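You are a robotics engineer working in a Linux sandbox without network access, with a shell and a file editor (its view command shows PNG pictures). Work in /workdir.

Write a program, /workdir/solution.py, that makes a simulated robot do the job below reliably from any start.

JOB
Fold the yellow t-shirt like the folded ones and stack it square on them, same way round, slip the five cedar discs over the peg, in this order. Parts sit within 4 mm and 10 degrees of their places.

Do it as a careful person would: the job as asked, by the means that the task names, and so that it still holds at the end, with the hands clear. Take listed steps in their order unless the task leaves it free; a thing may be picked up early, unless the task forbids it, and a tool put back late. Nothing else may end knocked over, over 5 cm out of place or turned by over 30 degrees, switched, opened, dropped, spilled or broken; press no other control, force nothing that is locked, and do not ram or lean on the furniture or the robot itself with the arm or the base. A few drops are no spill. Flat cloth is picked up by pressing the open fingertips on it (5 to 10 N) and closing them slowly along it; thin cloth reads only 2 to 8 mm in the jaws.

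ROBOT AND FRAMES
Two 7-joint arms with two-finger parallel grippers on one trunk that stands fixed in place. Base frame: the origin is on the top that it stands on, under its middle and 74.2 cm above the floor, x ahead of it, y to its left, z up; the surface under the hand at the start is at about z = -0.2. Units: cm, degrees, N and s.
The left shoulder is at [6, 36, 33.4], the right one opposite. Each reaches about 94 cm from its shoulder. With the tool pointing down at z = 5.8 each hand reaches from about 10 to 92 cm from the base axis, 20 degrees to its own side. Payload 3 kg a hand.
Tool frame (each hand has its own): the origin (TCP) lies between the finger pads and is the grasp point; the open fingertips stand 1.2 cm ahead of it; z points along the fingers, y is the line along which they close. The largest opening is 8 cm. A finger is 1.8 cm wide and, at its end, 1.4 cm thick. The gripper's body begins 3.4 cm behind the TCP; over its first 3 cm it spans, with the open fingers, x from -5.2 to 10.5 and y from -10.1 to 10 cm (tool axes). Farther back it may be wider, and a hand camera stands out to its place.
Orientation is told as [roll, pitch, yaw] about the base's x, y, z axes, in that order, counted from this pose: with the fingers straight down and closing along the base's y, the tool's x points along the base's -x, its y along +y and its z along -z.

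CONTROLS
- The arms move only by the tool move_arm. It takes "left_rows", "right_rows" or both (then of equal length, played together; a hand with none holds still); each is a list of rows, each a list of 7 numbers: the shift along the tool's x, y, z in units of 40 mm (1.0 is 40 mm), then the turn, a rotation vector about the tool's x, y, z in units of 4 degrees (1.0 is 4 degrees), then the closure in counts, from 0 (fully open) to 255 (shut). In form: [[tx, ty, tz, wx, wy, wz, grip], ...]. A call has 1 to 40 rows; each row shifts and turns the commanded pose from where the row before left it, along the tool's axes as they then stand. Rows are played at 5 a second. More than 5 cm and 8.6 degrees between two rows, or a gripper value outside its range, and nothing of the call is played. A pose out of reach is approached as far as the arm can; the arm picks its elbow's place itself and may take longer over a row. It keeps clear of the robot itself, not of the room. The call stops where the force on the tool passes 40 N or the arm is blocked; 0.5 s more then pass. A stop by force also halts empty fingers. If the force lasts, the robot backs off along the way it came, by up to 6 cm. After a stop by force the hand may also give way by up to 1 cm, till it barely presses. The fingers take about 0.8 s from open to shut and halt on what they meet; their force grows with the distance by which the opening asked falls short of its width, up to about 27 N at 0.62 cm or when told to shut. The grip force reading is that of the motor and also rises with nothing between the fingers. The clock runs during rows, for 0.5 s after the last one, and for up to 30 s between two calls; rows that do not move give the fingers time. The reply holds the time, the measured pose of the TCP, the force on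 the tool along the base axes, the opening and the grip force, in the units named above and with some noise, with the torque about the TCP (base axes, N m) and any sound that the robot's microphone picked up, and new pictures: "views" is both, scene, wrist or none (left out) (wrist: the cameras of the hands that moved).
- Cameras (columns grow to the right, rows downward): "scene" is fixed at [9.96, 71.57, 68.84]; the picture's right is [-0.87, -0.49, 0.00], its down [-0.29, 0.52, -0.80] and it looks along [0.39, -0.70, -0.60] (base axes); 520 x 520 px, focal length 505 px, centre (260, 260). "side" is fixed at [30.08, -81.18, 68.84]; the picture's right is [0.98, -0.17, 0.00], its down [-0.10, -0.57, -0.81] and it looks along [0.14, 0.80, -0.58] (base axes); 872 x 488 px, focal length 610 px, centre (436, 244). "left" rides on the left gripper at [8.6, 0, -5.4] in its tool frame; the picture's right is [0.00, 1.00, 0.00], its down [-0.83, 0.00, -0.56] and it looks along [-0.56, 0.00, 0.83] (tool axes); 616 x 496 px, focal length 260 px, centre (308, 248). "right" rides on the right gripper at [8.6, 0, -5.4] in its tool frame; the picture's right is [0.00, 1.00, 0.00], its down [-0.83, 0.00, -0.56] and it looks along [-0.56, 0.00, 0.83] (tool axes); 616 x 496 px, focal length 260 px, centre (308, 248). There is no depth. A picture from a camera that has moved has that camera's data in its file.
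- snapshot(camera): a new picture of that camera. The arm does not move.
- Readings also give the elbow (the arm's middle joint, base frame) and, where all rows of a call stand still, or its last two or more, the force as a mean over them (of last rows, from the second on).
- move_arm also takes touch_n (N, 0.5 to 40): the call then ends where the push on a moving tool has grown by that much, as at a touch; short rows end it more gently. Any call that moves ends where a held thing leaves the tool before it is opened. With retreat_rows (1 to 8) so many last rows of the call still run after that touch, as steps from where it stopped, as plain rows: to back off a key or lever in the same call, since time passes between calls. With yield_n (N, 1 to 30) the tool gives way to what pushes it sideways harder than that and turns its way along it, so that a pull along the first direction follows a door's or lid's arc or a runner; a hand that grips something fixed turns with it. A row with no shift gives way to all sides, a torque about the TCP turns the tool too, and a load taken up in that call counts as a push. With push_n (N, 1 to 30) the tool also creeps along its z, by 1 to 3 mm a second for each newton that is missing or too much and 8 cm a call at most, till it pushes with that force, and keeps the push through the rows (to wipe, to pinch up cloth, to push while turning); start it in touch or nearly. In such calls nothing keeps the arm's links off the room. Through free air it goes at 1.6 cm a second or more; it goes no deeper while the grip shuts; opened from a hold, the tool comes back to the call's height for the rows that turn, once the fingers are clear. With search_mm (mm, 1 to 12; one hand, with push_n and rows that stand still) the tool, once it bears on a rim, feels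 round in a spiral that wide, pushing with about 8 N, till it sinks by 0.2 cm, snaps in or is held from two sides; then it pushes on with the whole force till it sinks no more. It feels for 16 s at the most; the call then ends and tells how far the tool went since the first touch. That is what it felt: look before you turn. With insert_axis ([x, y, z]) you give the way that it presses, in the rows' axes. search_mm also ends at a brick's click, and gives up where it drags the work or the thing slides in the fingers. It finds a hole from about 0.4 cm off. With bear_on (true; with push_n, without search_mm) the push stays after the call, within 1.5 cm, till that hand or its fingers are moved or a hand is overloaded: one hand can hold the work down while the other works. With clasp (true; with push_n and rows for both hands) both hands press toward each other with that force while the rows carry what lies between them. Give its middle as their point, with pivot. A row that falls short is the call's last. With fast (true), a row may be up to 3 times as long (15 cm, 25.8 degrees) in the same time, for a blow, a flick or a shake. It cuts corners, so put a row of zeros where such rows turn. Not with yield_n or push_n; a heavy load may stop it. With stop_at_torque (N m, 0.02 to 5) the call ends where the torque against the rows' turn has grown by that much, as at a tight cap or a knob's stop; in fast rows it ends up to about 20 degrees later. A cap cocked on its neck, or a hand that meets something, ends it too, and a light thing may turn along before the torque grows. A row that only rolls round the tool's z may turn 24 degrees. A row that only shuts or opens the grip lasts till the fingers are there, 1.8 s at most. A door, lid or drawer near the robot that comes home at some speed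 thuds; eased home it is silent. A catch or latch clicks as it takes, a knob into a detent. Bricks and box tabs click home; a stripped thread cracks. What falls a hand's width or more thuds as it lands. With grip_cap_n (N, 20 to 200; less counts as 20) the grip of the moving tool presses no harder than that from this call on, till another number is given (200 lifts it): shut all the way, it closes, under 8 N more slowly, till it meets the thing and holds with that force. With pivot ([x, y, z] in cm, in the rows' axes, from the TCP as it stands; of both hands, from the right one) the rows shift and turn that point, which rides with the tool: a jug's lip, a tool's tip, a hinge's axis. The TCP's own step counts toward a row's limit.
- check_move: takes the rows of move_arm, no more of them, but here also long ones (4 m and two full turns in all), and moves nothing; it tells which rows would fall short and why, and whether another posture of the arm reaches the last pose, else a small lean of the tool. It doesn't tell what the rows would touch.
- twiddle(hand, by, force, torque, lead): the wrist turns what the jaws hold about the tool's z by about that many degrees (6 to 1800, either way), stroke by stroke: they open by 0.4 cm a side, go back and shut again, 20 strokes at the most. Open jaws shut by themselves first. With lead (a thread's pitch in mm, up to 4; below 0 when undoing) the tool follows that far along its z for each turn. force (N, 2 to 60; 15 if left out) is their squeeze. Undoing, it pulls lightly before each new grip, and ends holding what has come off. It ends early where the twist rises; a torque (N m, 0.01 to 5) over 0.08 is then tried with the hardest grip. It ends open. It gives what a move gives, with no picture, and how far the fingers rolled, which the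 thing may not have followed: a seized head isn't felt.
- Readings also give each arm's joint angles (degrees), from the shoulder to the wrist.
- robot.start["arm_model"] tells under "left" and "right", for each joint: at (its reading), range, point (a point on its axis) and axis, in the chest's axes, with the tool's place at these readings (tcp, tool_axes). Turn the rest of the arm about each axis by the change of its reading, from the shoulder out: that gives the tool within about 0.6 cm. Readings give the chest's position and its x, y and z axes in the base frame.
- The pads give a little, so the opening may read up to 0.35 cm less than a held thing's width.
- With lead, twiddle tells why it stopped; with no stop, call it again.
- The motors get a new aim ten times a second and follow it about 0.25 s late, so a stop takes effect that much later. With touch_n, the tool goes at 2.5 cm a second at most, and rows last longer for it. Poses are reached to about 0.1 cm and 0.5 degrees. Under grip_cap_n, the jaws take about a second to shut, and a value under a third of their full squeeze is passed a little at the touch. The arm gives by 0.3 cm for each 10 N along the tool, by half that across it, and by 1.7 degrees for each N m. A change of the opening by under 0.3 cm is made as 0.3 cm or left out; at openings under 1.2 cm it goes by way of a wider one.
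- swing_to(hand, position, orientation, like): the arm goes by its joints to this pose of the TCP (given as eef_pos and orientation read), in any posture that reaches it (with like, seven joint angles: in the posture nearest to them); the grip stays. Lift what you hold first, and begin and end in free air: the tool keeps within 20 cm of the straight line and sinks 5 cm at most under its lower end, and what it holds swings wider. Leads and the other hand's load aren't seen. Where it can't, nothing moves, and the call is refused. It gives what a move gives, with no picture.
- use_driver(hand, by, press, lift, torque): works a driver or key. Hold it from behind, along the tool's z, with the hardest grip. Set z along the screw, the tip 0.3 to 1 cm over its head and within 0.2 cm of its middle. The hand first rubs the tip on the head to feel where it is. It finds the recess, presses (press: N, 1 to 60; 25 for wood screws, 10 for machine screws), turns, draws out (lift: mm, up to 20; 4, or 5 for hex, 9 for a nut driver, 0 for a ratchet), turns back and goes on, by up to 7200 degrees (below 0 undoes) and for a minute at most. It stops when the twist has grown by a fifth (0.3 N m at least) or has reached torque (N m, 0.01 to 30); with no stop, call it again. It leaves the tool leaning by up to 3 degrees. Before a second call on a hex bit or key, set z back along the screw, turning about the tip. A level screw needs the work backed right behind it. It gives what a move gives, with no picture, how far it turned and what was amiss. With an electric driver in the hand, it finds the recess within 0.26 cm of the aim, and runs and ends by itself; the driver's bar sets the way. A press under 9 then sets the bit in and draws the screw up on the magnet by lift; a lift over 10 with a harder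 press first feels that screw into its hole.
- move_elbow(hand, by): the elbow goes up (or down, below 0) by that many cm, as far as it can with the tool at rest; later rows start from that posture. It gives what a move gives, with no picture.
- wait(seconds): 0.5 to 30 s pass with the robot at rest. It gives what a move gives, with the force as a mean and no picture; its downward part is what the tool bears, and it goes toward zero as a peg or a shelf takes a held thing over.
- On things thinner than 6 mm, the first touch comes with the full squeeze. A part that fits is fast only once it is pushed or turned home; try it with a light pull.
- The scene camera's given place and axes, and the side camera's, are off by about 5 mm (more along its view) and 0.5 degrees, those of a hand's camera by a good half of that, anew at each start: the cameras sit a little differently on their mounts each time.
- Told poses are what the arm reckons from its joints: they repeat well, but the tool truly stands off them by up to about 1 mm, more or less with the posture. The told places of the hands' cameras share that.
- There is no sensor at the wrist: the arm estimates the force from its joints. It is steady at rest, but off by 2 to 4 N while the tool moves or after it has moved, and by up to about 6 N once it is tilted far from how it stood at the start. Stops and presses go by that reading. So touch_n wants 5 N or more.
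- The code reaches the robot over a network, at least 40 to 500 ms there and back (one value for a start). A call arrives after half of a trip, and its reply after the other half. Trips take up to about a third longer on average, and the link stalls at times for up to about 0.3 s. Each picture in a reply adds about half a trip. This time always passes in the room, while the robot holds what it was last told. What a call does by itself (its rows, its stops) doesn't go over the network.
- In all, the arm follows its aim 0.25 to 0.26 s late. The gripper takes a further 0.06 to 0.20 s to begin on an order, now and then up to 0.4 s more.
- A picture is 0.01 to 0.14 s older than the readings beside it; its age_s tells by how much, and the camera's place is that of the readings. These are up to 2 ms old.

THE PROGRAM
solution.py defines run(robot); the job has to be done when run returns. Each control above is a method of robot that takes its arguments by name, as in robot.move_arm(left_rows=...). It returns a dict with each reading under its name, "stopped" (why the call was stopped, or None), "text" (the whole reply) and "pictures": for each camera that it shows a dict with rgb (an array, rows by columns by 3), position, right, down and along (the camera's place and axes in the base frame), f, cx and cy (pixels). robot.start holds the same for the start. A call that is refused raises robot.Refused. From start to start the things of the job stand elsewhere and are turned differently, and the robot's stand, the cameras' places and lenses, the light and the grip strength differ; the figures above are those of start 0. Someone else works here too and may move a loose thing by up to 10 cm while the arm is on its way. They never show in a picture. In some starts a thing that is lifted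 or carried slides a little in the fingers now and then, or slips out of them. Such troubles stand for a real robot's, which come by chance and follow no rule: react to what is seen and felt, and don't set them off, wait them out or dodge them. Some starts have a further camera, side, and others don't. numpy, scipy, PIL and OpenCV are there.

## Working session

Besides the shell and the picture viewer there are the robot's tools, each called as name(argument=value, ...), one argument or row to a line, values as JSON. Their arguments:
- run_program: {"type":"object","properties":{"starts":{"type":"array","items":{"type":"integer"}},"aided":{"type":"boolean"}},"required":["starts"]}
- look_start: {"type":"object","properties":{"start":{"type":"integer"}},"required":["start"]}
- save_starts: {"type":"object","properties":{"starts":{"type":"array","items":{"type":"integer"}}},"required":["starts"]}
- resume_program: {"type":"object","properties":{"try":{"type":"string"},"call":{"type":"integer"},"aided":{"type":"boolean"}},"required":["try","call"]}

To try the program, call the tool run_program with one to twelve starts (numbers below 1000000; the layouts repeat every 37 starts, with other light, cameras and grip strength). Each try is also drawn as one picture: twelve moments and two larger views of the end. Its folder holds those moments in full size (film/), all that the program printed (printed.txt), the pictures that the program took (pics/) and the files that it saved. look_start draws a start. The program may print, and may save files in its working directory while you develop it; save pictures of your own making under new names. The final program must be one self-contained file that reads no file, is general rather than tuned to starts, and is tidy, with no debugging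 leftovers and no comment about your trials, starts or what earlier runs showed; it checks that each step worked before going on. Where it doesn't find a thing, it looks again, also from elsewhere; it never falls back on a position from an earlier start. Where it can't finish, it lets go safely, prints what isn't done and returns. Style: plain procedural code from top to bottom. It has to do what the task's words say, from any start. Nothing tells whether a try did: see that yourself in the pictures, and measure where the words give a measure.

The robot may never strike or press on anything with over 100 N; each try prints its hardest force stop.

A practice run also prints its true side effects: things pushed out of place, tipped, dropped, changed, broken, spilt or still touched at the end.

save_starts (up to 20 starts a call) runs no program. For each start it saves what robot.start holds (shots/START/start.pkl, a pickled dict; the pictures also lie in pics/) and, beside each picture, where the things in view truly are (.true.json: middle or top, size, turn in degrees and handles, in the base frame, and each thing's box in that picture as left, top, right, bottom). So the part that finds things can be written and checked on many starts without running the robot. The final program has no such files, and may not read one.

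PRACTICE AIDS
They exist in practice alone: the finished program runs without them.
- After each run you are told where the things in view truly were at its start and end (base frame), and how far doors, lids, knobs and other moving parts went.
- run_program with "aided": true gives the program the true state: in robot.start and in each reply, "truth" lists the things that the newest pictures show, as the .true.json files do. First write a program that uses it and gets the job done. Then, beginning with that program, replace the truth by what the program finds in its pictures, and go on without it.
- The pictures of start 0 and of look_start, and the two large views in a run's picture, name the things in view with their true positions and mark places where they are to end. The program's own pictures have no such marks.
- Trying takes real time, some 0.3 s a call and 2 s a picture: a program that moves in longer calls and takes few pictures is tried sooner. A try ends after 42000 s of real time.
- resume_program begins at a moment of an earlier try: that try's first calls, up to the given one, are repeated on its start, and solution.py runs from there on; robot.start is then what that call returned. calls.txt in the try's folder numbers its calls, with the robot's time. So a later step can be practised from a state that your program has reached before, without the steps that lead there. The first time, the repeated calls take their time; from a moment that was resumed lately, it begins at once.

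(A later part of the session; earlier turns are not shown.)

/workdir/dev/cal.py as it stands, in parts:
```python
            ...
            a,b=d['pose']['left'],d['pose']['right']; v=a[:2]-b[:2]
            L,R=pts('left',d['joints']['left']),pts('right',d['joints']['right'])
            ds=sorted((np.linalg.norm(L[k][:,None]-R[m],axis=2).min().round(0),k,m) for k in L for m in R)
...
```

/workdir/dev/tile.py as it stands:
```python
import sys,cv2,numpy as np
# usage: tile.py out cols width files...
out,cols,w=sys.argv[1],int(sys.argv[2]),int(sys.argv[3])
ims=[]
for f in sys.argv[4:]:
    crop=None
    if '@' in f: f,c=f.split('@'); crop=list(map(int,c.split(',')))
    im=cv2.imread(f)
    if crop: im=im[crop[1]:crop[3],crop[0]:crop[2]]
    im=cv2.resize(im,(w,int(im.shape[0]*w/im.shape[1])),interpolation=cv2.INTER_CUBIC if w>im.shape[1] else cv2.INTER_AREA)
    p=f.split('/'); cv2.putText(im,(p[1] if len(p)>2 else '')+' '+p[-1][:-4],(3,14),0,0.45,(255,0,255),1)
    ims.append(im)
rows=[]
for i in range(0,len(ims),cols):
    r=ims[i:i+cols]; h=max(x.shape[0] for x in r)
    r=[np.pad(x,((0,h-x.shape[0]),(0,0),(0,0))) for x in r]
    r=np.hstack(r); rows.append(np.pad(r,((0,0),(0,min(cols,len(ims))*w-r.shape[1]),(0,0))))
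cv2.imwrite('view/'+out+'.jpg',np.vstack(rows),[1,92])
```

View /workdir/view/a.jpg

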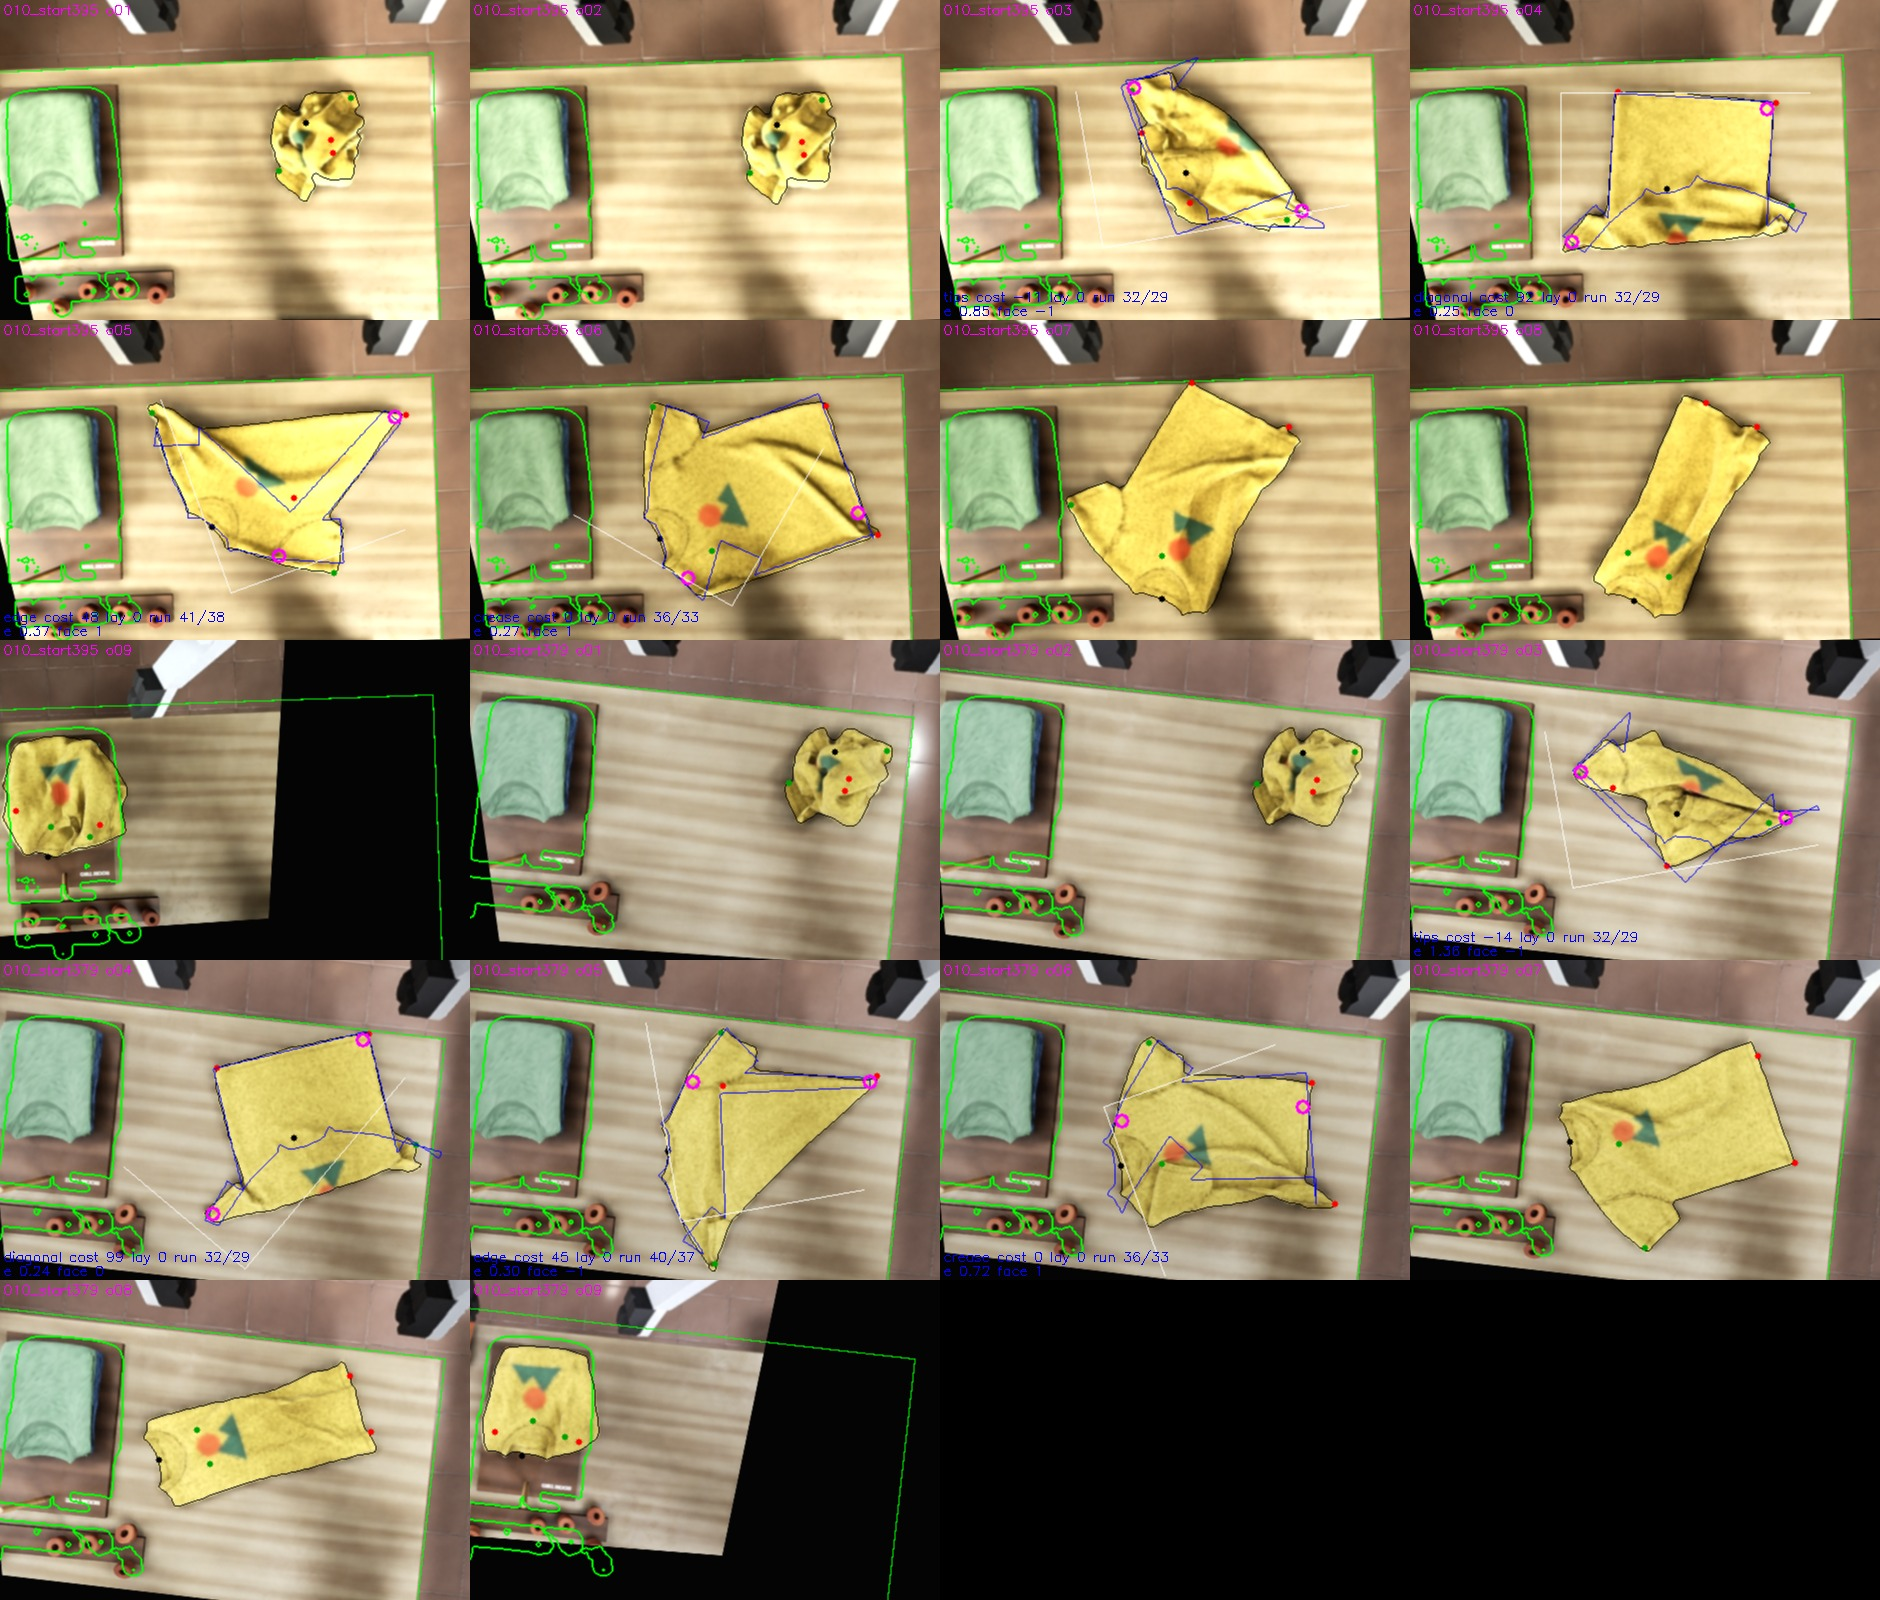

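```bash
cd /workdir; for s in 370 377 394 383 403; do echo == $s; sed -e 's/np.float64//g' -e 's/the commanded pose now.*got"\]//' -e 's/the force on the tool changed by as much as was asked/TOUCH/' runs/010_start$s/log.txt | grep -v -E "look o|trail_out|TOUCH" | cut -c1-150 | sed -e "s/('left', /L/; s/('right', /R/; s/  */ /g; s/^\[ *\([0-9]*\)\.[0-9] *[0-9]*\]/\1/" | tr '\n' ';' ; echo; done; python3 dev/tile.py a 6 320 $(for s in 370 377 394 383 403; do for i in 3 4 5 6 7 8 9; do echo runs/010_start$s/o0$i.png@100,0,470,320; done; done)
f() { ls runs/010_start$1/pics/*left.png | tail -1; }; python3 dev/tile.py b 4 480 $(f 395)@170,70,450,360 $(f 379)@170,70,450,360 $(ls runs/010_start395/film/*|tail -1) $(ls runs/010_start379/film/*|tail -1); ls runs/010_start379/film/
```

```text
== 370
15 survey True z -0.04 [36.8, 4.7] 7.5 [21.8, 18.2] work [38.1, -37.8] 5.5 {'centre': [36.6, 4.6, 3.8], 'yaw': 97.0} [-0.1, 9.5];24 remark: ['stopped in row 6 (right hand): the force on the tool passed its limit at 42 N (the readings are from after the stop); the co;24 pinch True [R0.28, 30.6, (1.37))];37 tips cost -10 lay 0 run 32/29;48 pinch True [L0.32, 30.9, (1.5)), R0.36, 31.1, (1.31))];55 stretched to 48.9 of 50.1 [[0.3, -3.5, 0.5], [-2.2, 2.1, -1.0]];65 tips cost -8 lay 0 run 32/29;78 pinch True [L0.24, 31.0, (1.38)), R0.44, 27.3, (1.56))];84 stretched to 47.6 of 50.1 [[-0.6, -1.7, 1.3], [-1.4, 1.0, 0.5]];93 edge cost 55 lay 0 run 41/38;104 pinch True [L0.24, 31.0, (1.21)), R0.24, 31.8, (1.5))];109 stretched to 34.8 of 34.8 [[0.0, -1.8, -0.8], [-1.4, 1.2, -0.8]];118 GO FAILED {'left': ([46.0, 26.0, 34.0, -60.0, 0.0, 0.0], [20.7, -19.2, 16.5, -89.6, -0.3, -0.0], 16.3, [8.4, 18.8, 61.1]), 'right': ([;122 crease cost 2 lay 2 run 36/33;133 pinch True [L0.32, 30.6, (1.48)), R0.32,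 29.3, (1.5))];139 GO FAILED {'left': ([19.2, -16.0, 37.4, -100.0, 1.7, 9.8], [25.7, -17.0, 29.3, -96.0, 1.3, 9.9], 6.7, [26.0, 32.9, 59.0]), 'right': ([;141 GO FAILED {'left': ([25.8, -15.8, 36.2, -96.0, 1.3, 10.0], [25.6, -16.9, 29.8, -96.0, 1.3, 10.0], 8.3, [25.9, 33.1, 59.1])};153 give_up_hold False;155 tips cost -14 lay 0 run 32/29;168 pinch True [L0.24, 31.4, (1.3)), R0.48, 4.8, (1.38))];173 stretched to 50.0 of 50.1 [[-0.1, -2.9, 1.1], [-1.2, 1.8, -0.8]];176 GO FAILED {'left': ([20.5, -15.6, 2.8, -80.0, 0.0, 0.0], [22.5, -15.2, 5.1, -80.4, -0.9, 7.2], 4.1, [34.0, 26.3, 47.1]), 'right': ([29;194 give_up_hold False;196 tips cost -18 lay 0 run 32/29;206 pinch True [L0.2, 30.5, (1.3)), R0.36, 31.1, (1.5))];212 stretched to 50.1 of 50.1 [[-0.5, -1.3, 0.0], [-1.8, 1.2, -1.3]];216 GO FAILED {'left': ([20.5, -15.6, 2.8, -80.0, 0.0, 0.0], [22.5, -15.2, 5.0, -80.1, -0.9, 7.0], 4.1, [37.0, 29.0, 40.8]), 'right': ([29;234 give_up_hold False;248 pinch True [R0.72, 3.3, (1.5))];
== 377
12 survey True z -0.21 [51.4, -0.4] -1.5 [21.7, 18.3] work [46.5, -42.4] -3.5 {'centre': [51.0, -0.4, 3.6], 'yaw': 88.0} [-0.3, 9.3];20 pinch True [R0.38, 21.4, (1.41))];35 tips cost -11 lay 0 run 32/29;45 pinch True [L0.34, 20.7, (1.37)), R0.31, 20.6, (1.49))];51 stretched to 48.9 of 50.1 [[-0.9, -4.6, -0.9], [0.9, 5.4, 0.6]];60 diagonal cost 90 lay 0 run 32/29;75 pinch True [L0.72, 3.2, (1.46)), R0.32, 19.0, (1.45))];79 stretched to 47.7 of 47.6 [[-0.1, -0.9, 0.0], [0.5, 2.4, 1.2]];86 edge cost 45 lay 0 run 41/38;100 pinch True [L0.34, 19.8, (1.57)), R0.72, 4.1, (1.5))];104 stretched to 34.8 of 34.8 [[1.3, -0.2, 0.0], [-0.9, 1.7, 1.6]];113 crease cost 45 lay 31 run 24/33;122 pinch True [L0.38, 21.6, (1.38)), R0.23, 20.9, (1.48))];125 GO FAILED {'left': ([23.7, -24.6, 36.7, -50.0, 13.8, 11.6], [25.7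, -24.2, 34.2, -52.2, 12.3, 11.0], 2.0, [35.1, 26.5, 44.7]), 'right':;140 give_up_hold False;142 tips cost -14 lay 0 run 32/29;152 pinch True [L0.27, 19.9, (1.63)), R0.4, 20.6, (1.37))];157 stretched to 50.0 of 50.1 [[1.2, -4.0, 0.9], [1.2, 2.6, 0.7]];164 GO FAILED {'left': ([46.0, 26.0, 34.0, -60.0, 0.0, 0.0], [33.0, -17.3, 10.9, -89.8, 0.1, -0.1], 16.3, [37.6, 29.7, 38.7]), 'right': ([;168 tips cost -14 lay 0 run 32/29;181 pinch True [L0.56, 2.9, (1.5)), R0.38, 21.4, (1.47))];188 stretched to 50.0 of 50.1 [[0.0, -4.2, -2.0], [0.6, 3.5, 0.5]];195 GO FAILED {'left': ([46.0, 26.0, 34.0, -60.0, 0.0, 0.0], [33.3, -17.0, 12.0, -89.9, 0.2, -0.2], 16.3, [37.1, 29.8, 41.0]), 'right': ([;210 pinch True [R0.67, 3.9, (1.42))];
== 394
14 survey True z 0.85 [52.0, -9.8] -14.5 [21.1, 17.8] work [37.4, -49.3] -15.5 {'centre': [51.8, -9.5, 3.4], 'yaw': 76.0} [-0.5, 9.1];23 pinch True [R0.24, 27.4, (0.29))];38 tips cost -11 lay 0 run 32/29;50 pinch False [L0.0, 29.4, (0.12)), R0.24, 41.9, (0.18))];52 give_up_hold False;55 tips cost -8 lay 0 run 32/29;69 pinch True [L0.2, 42.0, (0.15)), R0.32, 41.8, (0.24))];74 stretched to 41.8 of 50.1 [[1.7, 1.1, -1.1], [0.7, 0.9, 0.8]];82 diagonal cost 107 lay 7 run 32/29;92 pinch False [L0.0, 24.9, (0.23)), R0.16, 42.4, (0.5))];96 give_up_hold False;97 GO FAILED {'left': ([46.0, 26.0, 34.0, -60.0, 0.0, 0.0], [29.7, -23.5, 18.7, -70.3, -3.0, 8.6], 16.3, [17.5, 19.6, 59.2]), 'right': ([;101 diagonal cost 108 lay 7 run 32/29;115 pinch False [L0.0, 31.9, (0.25)), R0.0, 20.1, (0.47))];119 give_up_hold False;120 GO FAILED {'left': ([46.0, 26.0, 34.0, -60.0, 0.0, 0.0], [29.2, -27.0, 17.3, -71.2, -2.9, 9.5], 16.3, [18.4, 17.2, 57.0]), 'right': ([;125 diagonal cost 155 lay 7 run 32/29;138 pinch False [L0.0, 19.4, (0.27)), R0.2, 28.5, (0.47))];142 give_up_hold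 False;143 GO FAILED {'left': ([46.0, 26.0, 34.0, -60.0, 0.0, 0.0], [28.9, -26.6, 17.5, -72.1, -3.1, 9.8], 16.3, [18.5, 17.6, 57.3]), 'right': ([;147 diagonal cost 193 lay 7 run 32/29;161 pinch False [L0.0, 31.7, (0.24)), R0.0, 18.5, (0.47))];164 give_up_hold False;166 GO FAILED {'left': ([46.0, 26.0, 34.0, -60.0, 0.0, 0.0], [29.5, -25.3, 18.2, -71.7, -2.8, 9.3], 16.3, [9.3, 15.1, 58.3]), 'right': ([4;171 diagonal cost 194 lay 7 run 32/29;185 pinch True [L0.12, 41.9, (0.24)), R0.32, 29.3, (0.35))];187 GO FAILED {'left': ([45.0, -7.2, 33.6, -70.0, -3.4, 9.4], [30.7, -26.5, 16.2, -73.9, -2.8, 9.5], 20.5, [10.1, 13.5, 56.7]), 'right': (;190 GO FAILED {'left': ([30.4, -25.3, 23.2, -73.9, -2.8, 9.5], [30.6, -26.3, 17.1, -74.0, -2.8, 9.5], 3.5, [10.0, 13.9, 57.1])};203 give_up_hold False;207 GO FAILED {'left': ([56.9, -11.1, 34.0, -14.5, 27.3, -7.1], [56.3, -9.2, 34.2, -16.6, 26.0, -6.7], -3.1, [30.4, 18.3, 46.0]), 'right':;208 GO FAILED {'left': ([56.9, -11.1, 34.0, -14.5, 27.3, -7.1], [56.3, -9.4, 34.1, -16.1, 26.3, -6.7], -3.1, [30.6, 16.6, 42.7])};212 unwind None;
== 383
10 survey True z -0.06 [47.9, 18.6] 4.0 [22.0, 18.6] work [47.0, -24.0] 3.0 {'centre': [47.5, 18.5, 3.8], 'yaw': 94.0} [-0.1, 9.5];18 pinch True [R0.33, 35.8, (1.39))];30 tips cost -6 lay 0 run 32/29;39 pinch True [L0.24, 40.4, (1.54)), R0.33, 40.7, (1.37))];46 stretched to 47.4 of 50.1 [[1.4, -1.2, -3.3], [-0.5, 1.9, 1.2]];64 diagonal cost 90 lay 0 run 32/29;74 pinch True [L0.27, 40.7, (1.49)), R0.33, 40.7, (1.47))];78 stretched to 47.6 of 47.6 [[0.7, -0.7, -2.2], [-1.1, 1.0, -0.1]];88 edge cost 46 lay 0 run 41/38;103 pinch True [L0.3, 38.8, (1.55)), R0.69, 4.6, (1.56))];109 stretched to 34.9 of 34.8 [[0.2, 0.1, -2.2], [0.2, 2.6, 0.1]];118 GO FAILED {'left': ([46.0, 26.0, 34.0, -60.0, 0.0, 0.0], [22.9, -17.1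, 9.3, -70.2, -17.0, -5.7], 16.3, [6.6, 14.8, 58.2]), 'right': ([;122 crease cost 1 lay 0 run 36/33;132 pinch True [L0.33, 41.3, (1.53)), R0.21, 39.8, (1.59))];137 GO FAILED {'left': ([14.8, -17.9, 37.0, -60.0, 5.6, 26.3], [27.6, -12.0, 26.6, -64.0, 1.2, 18.8], 3.1, [23.3, 37.7, 61.0]), 'right': (;139 GO FAILED {'left': ([27.8, -9.8, 33.2, -63.9, 1.6, 18.6], [27.6, -11.7, 27.6, -63.9, 1.6, 18.6], 12.0, [23.4, 38.6, 60.9])};140 GO FAILED {'left': ([46.0, 26.0, 34.0, -60.0, 0.0, 0.0], [27.8, -11.4, 27.7, -63.9, 1.6, 18.6], 16.3, [23.4, 38.9, 60.9])};141 GO FAILED {'left': ([46.0, 26.0, 34.0, -60.0, 0.0, 0.0], [27.8, -11.4, 27.7, -63.9, 1.6, 18.6], 16.3, [23.4, 38.9, 60.9])};145 unwind None;155 give_up_hold False;158 tips cost -6 lay 0 run 32/29;167 pinch True [L0.24, 40.9, (1.42)), R0.36, 41.3, (1.44))];172 stretched to 50.0 of 50.1 [[1.8, -2.5, -0.9], [-1.2, 2.5, 0.6]];179 tips cost -10 lay 0 run 32/29;189 pinch True [L0.3, 27.6, (1.53)), R0.33, 40.4, (1.42))];196 stretched to 49.9 of 50.1 [[3.8, -2.6, -3.6], [-1.9, 2.7, 1.6]];204 diagonal cost 118 lay 0 run 32/29;213 pinch True [L0.24, 33.2, (1.44)), R0.21, 30.6, (1.59))];217 stretched to 47.5 of 47.6 [[-0.3, -1.3, -2.6], [0.6, 1.9, 0.0]];
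== 403
12 survey True z -0.10 [55.6, 26.7] 4.0 [21.8, 18.3] work [55.3, -15.9] 4.0 {'centre': [55.5, 26.7, 3.8], 'yaw': 95.0} [-0.1, 9.5];21 pinch True [R0.31, 36.4, (1.4))];34 tips cost -13 lay 0 run 32/29;43 pinch True [L0.31, 40.4, (1.58)), R0.29, 39.8, (1.38))];48 stretched to 49.9 of 50.1 [[2.3, -4.3, -1.0], [-2.6, 3.8, -1.1]];58 tips cost -9 lay 0 run 32/29;67 pinch True [L0.31, 42.0, (1.44)), R0.32, 34.0, (1.49))];73 stretched to 50.1 of 50.1 [[1.2, -2.0, -0.5], [-1.6, 2.8, -1.8]];81 diagonal cost 101 lay 0 run 32/29;90 pinch True [L0.27, 41.4, (1.46)), R0.31, 40.1, (1.6))];95 stretched to 47.5 of 47.6 [[0.2, 0.2, 0.1], [-1.1, 0.7, -0.8]];102 edge cost 46 lay 0 run 41/38;112 pinch True [L0.27, 30.6, (1.34)), R0.2, 35.6, (1.55))];117 stretched to 34.7 of 34.8 [[1.1, -0.6, 0.3], [-0.3, 2.1, -1.9]];125 tips cost -14 lay 0 run 32/29;135 pinch True [L0.27, 43.1, (1.33)), R0.27, 35.4, (1.58))];141 stretched to 50.1 of 50.1 [[1.1, -2.3, 0.6], [-1.9, 1.3, -1.5]];149 edge cost 86 lay 0 run 40/37;159 pinch True [L0.31, 43.1, (1.39)), R0.25, 33.9, (1.57))];164 stretched to 34.7 of 34.8 [[-0.3, -0.8, 0.0], [0.7, 1.9, -1.7]];173 tips cost -15 lay 0 run 32/29;183 pinch True [L0.23, 43.0, (1.37)), R0.32, 41.7, (1.54))];187 stretched to 50.1 of 50.1 [[0.8, -0.7, -0.7], [-0.6, 1.4, -2.4]];
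00_0s.png
01_14s.png
02_34s.png
03_45s.png
04_57s.png
05_80s.png
06_96s.png
07_117s.png
08_132s.png
09_152s.png
10_189s.png
11_205s.png
```

View /workdir/view/a.jpg

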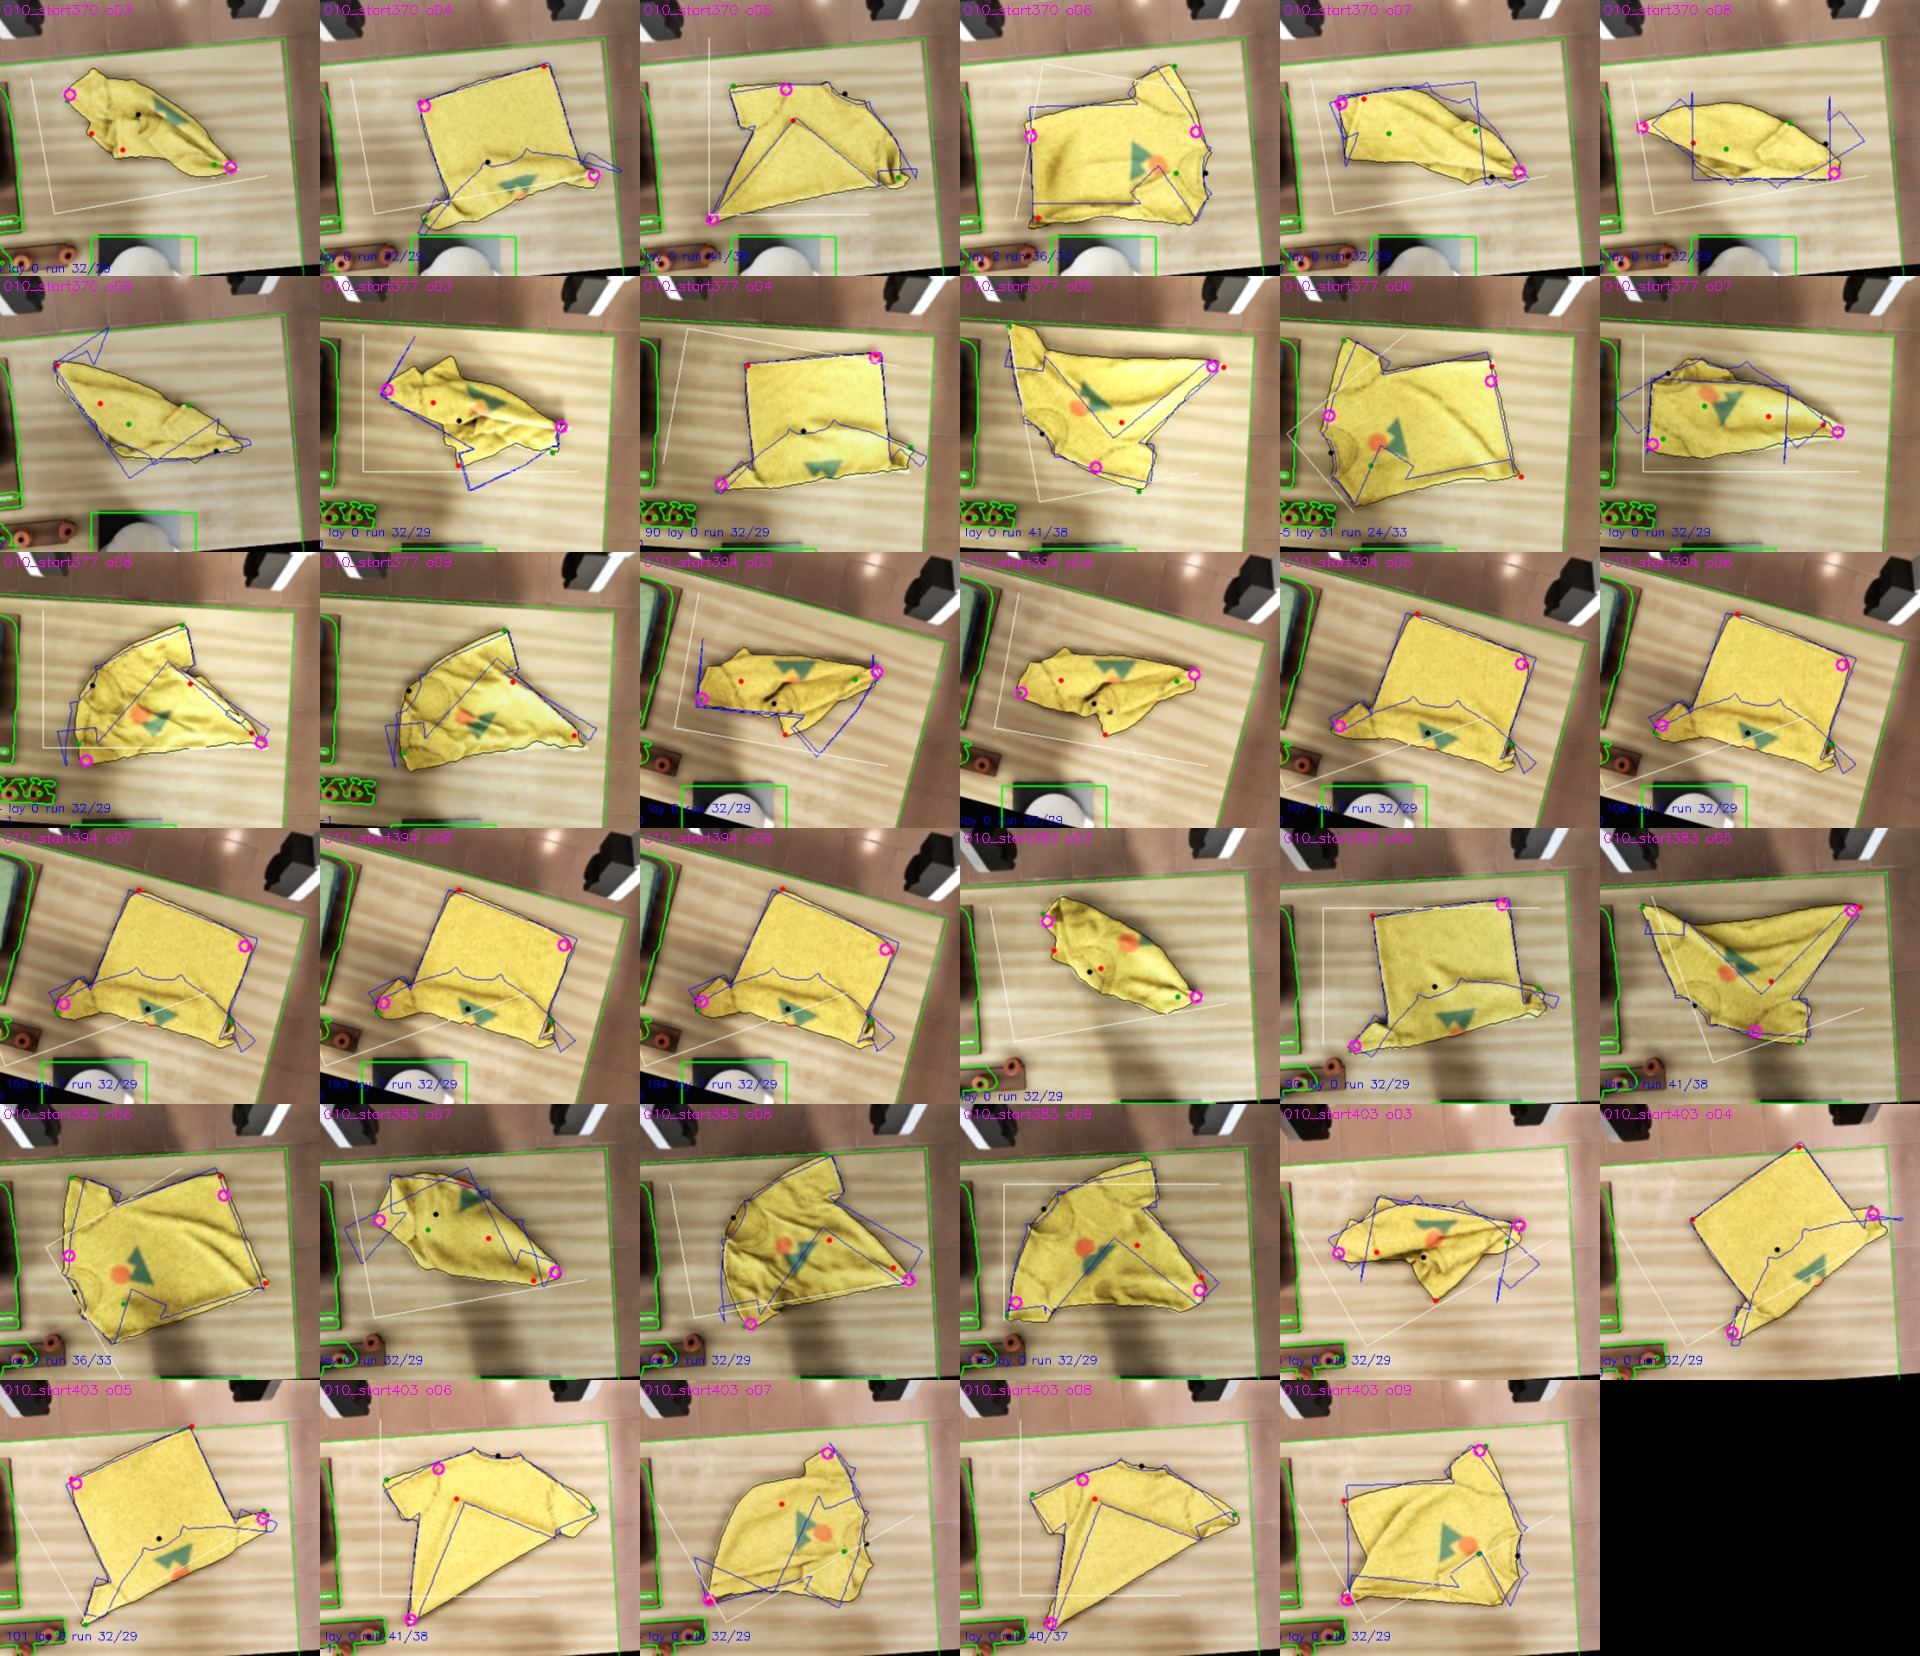

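View /workdir/view/b.jpg

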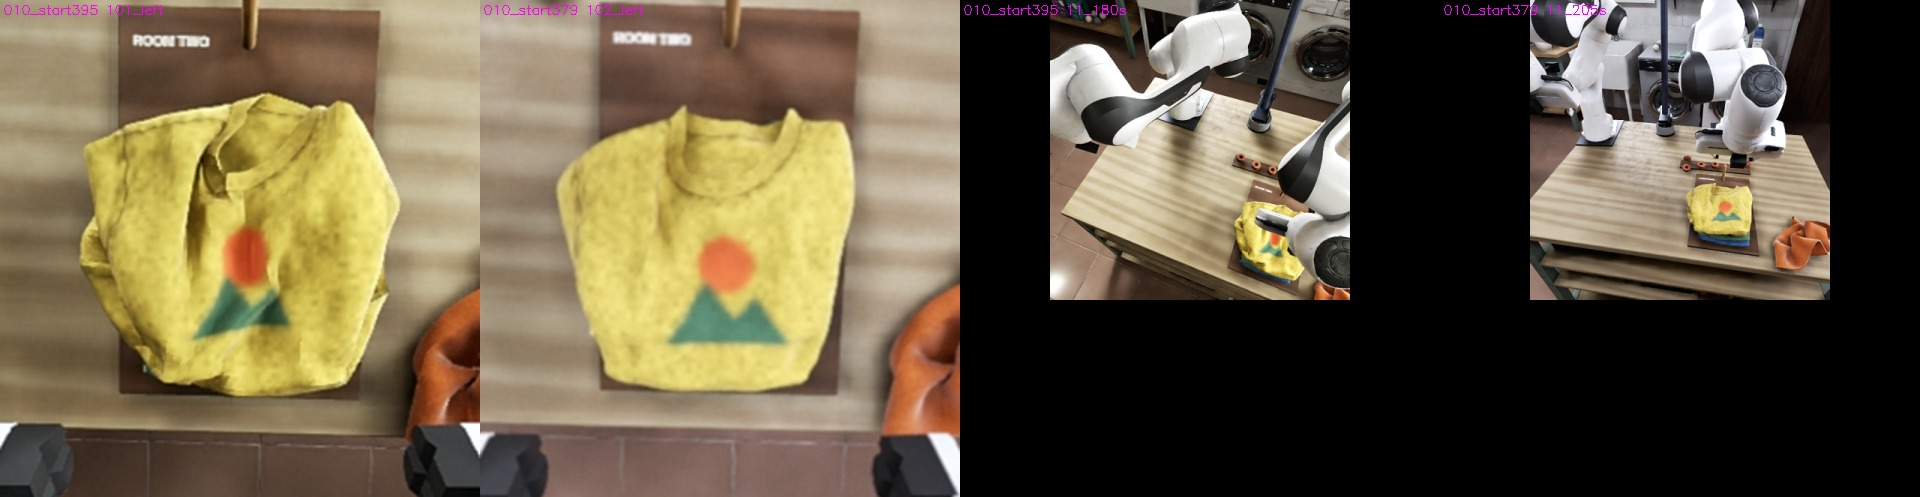

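```bash
cd /workdir; ls; ls src dev runs | head -100
```

```text
dev
pics
runs
shots
solution.py
src
start0
view
dev:
cal.py
e1.py
e2.py
e3.py
e4.py
e5.py
e6.py
ed.py
fk.py
geo.py
lay.pkl
lib0.py
lib1.py
mk.sh
mont.py
ov.py
ov2.py
seg0.py
t.py
tail.py
tfit.py
tile.py
tplan.py

runs:
003_start8
004_start8
005_start12
005_start19
005_start7
005_start8
006_start0
006_start18
006_start25
006_start33
006_start7
007_start136
007_start25
007_start62
007_start99
008_start14
008_start6
008_start9
009_start173
009_start210
009_start247
009_start25
009_start62
009_start99
010_start370
010_start377
010_start379
010_start383
010_start384
010_start394
010_start395
010_start403

src:
1_base.py
2_vision.py
3_model.py
4_plan.py
5_shirt.py
7_run.py
```

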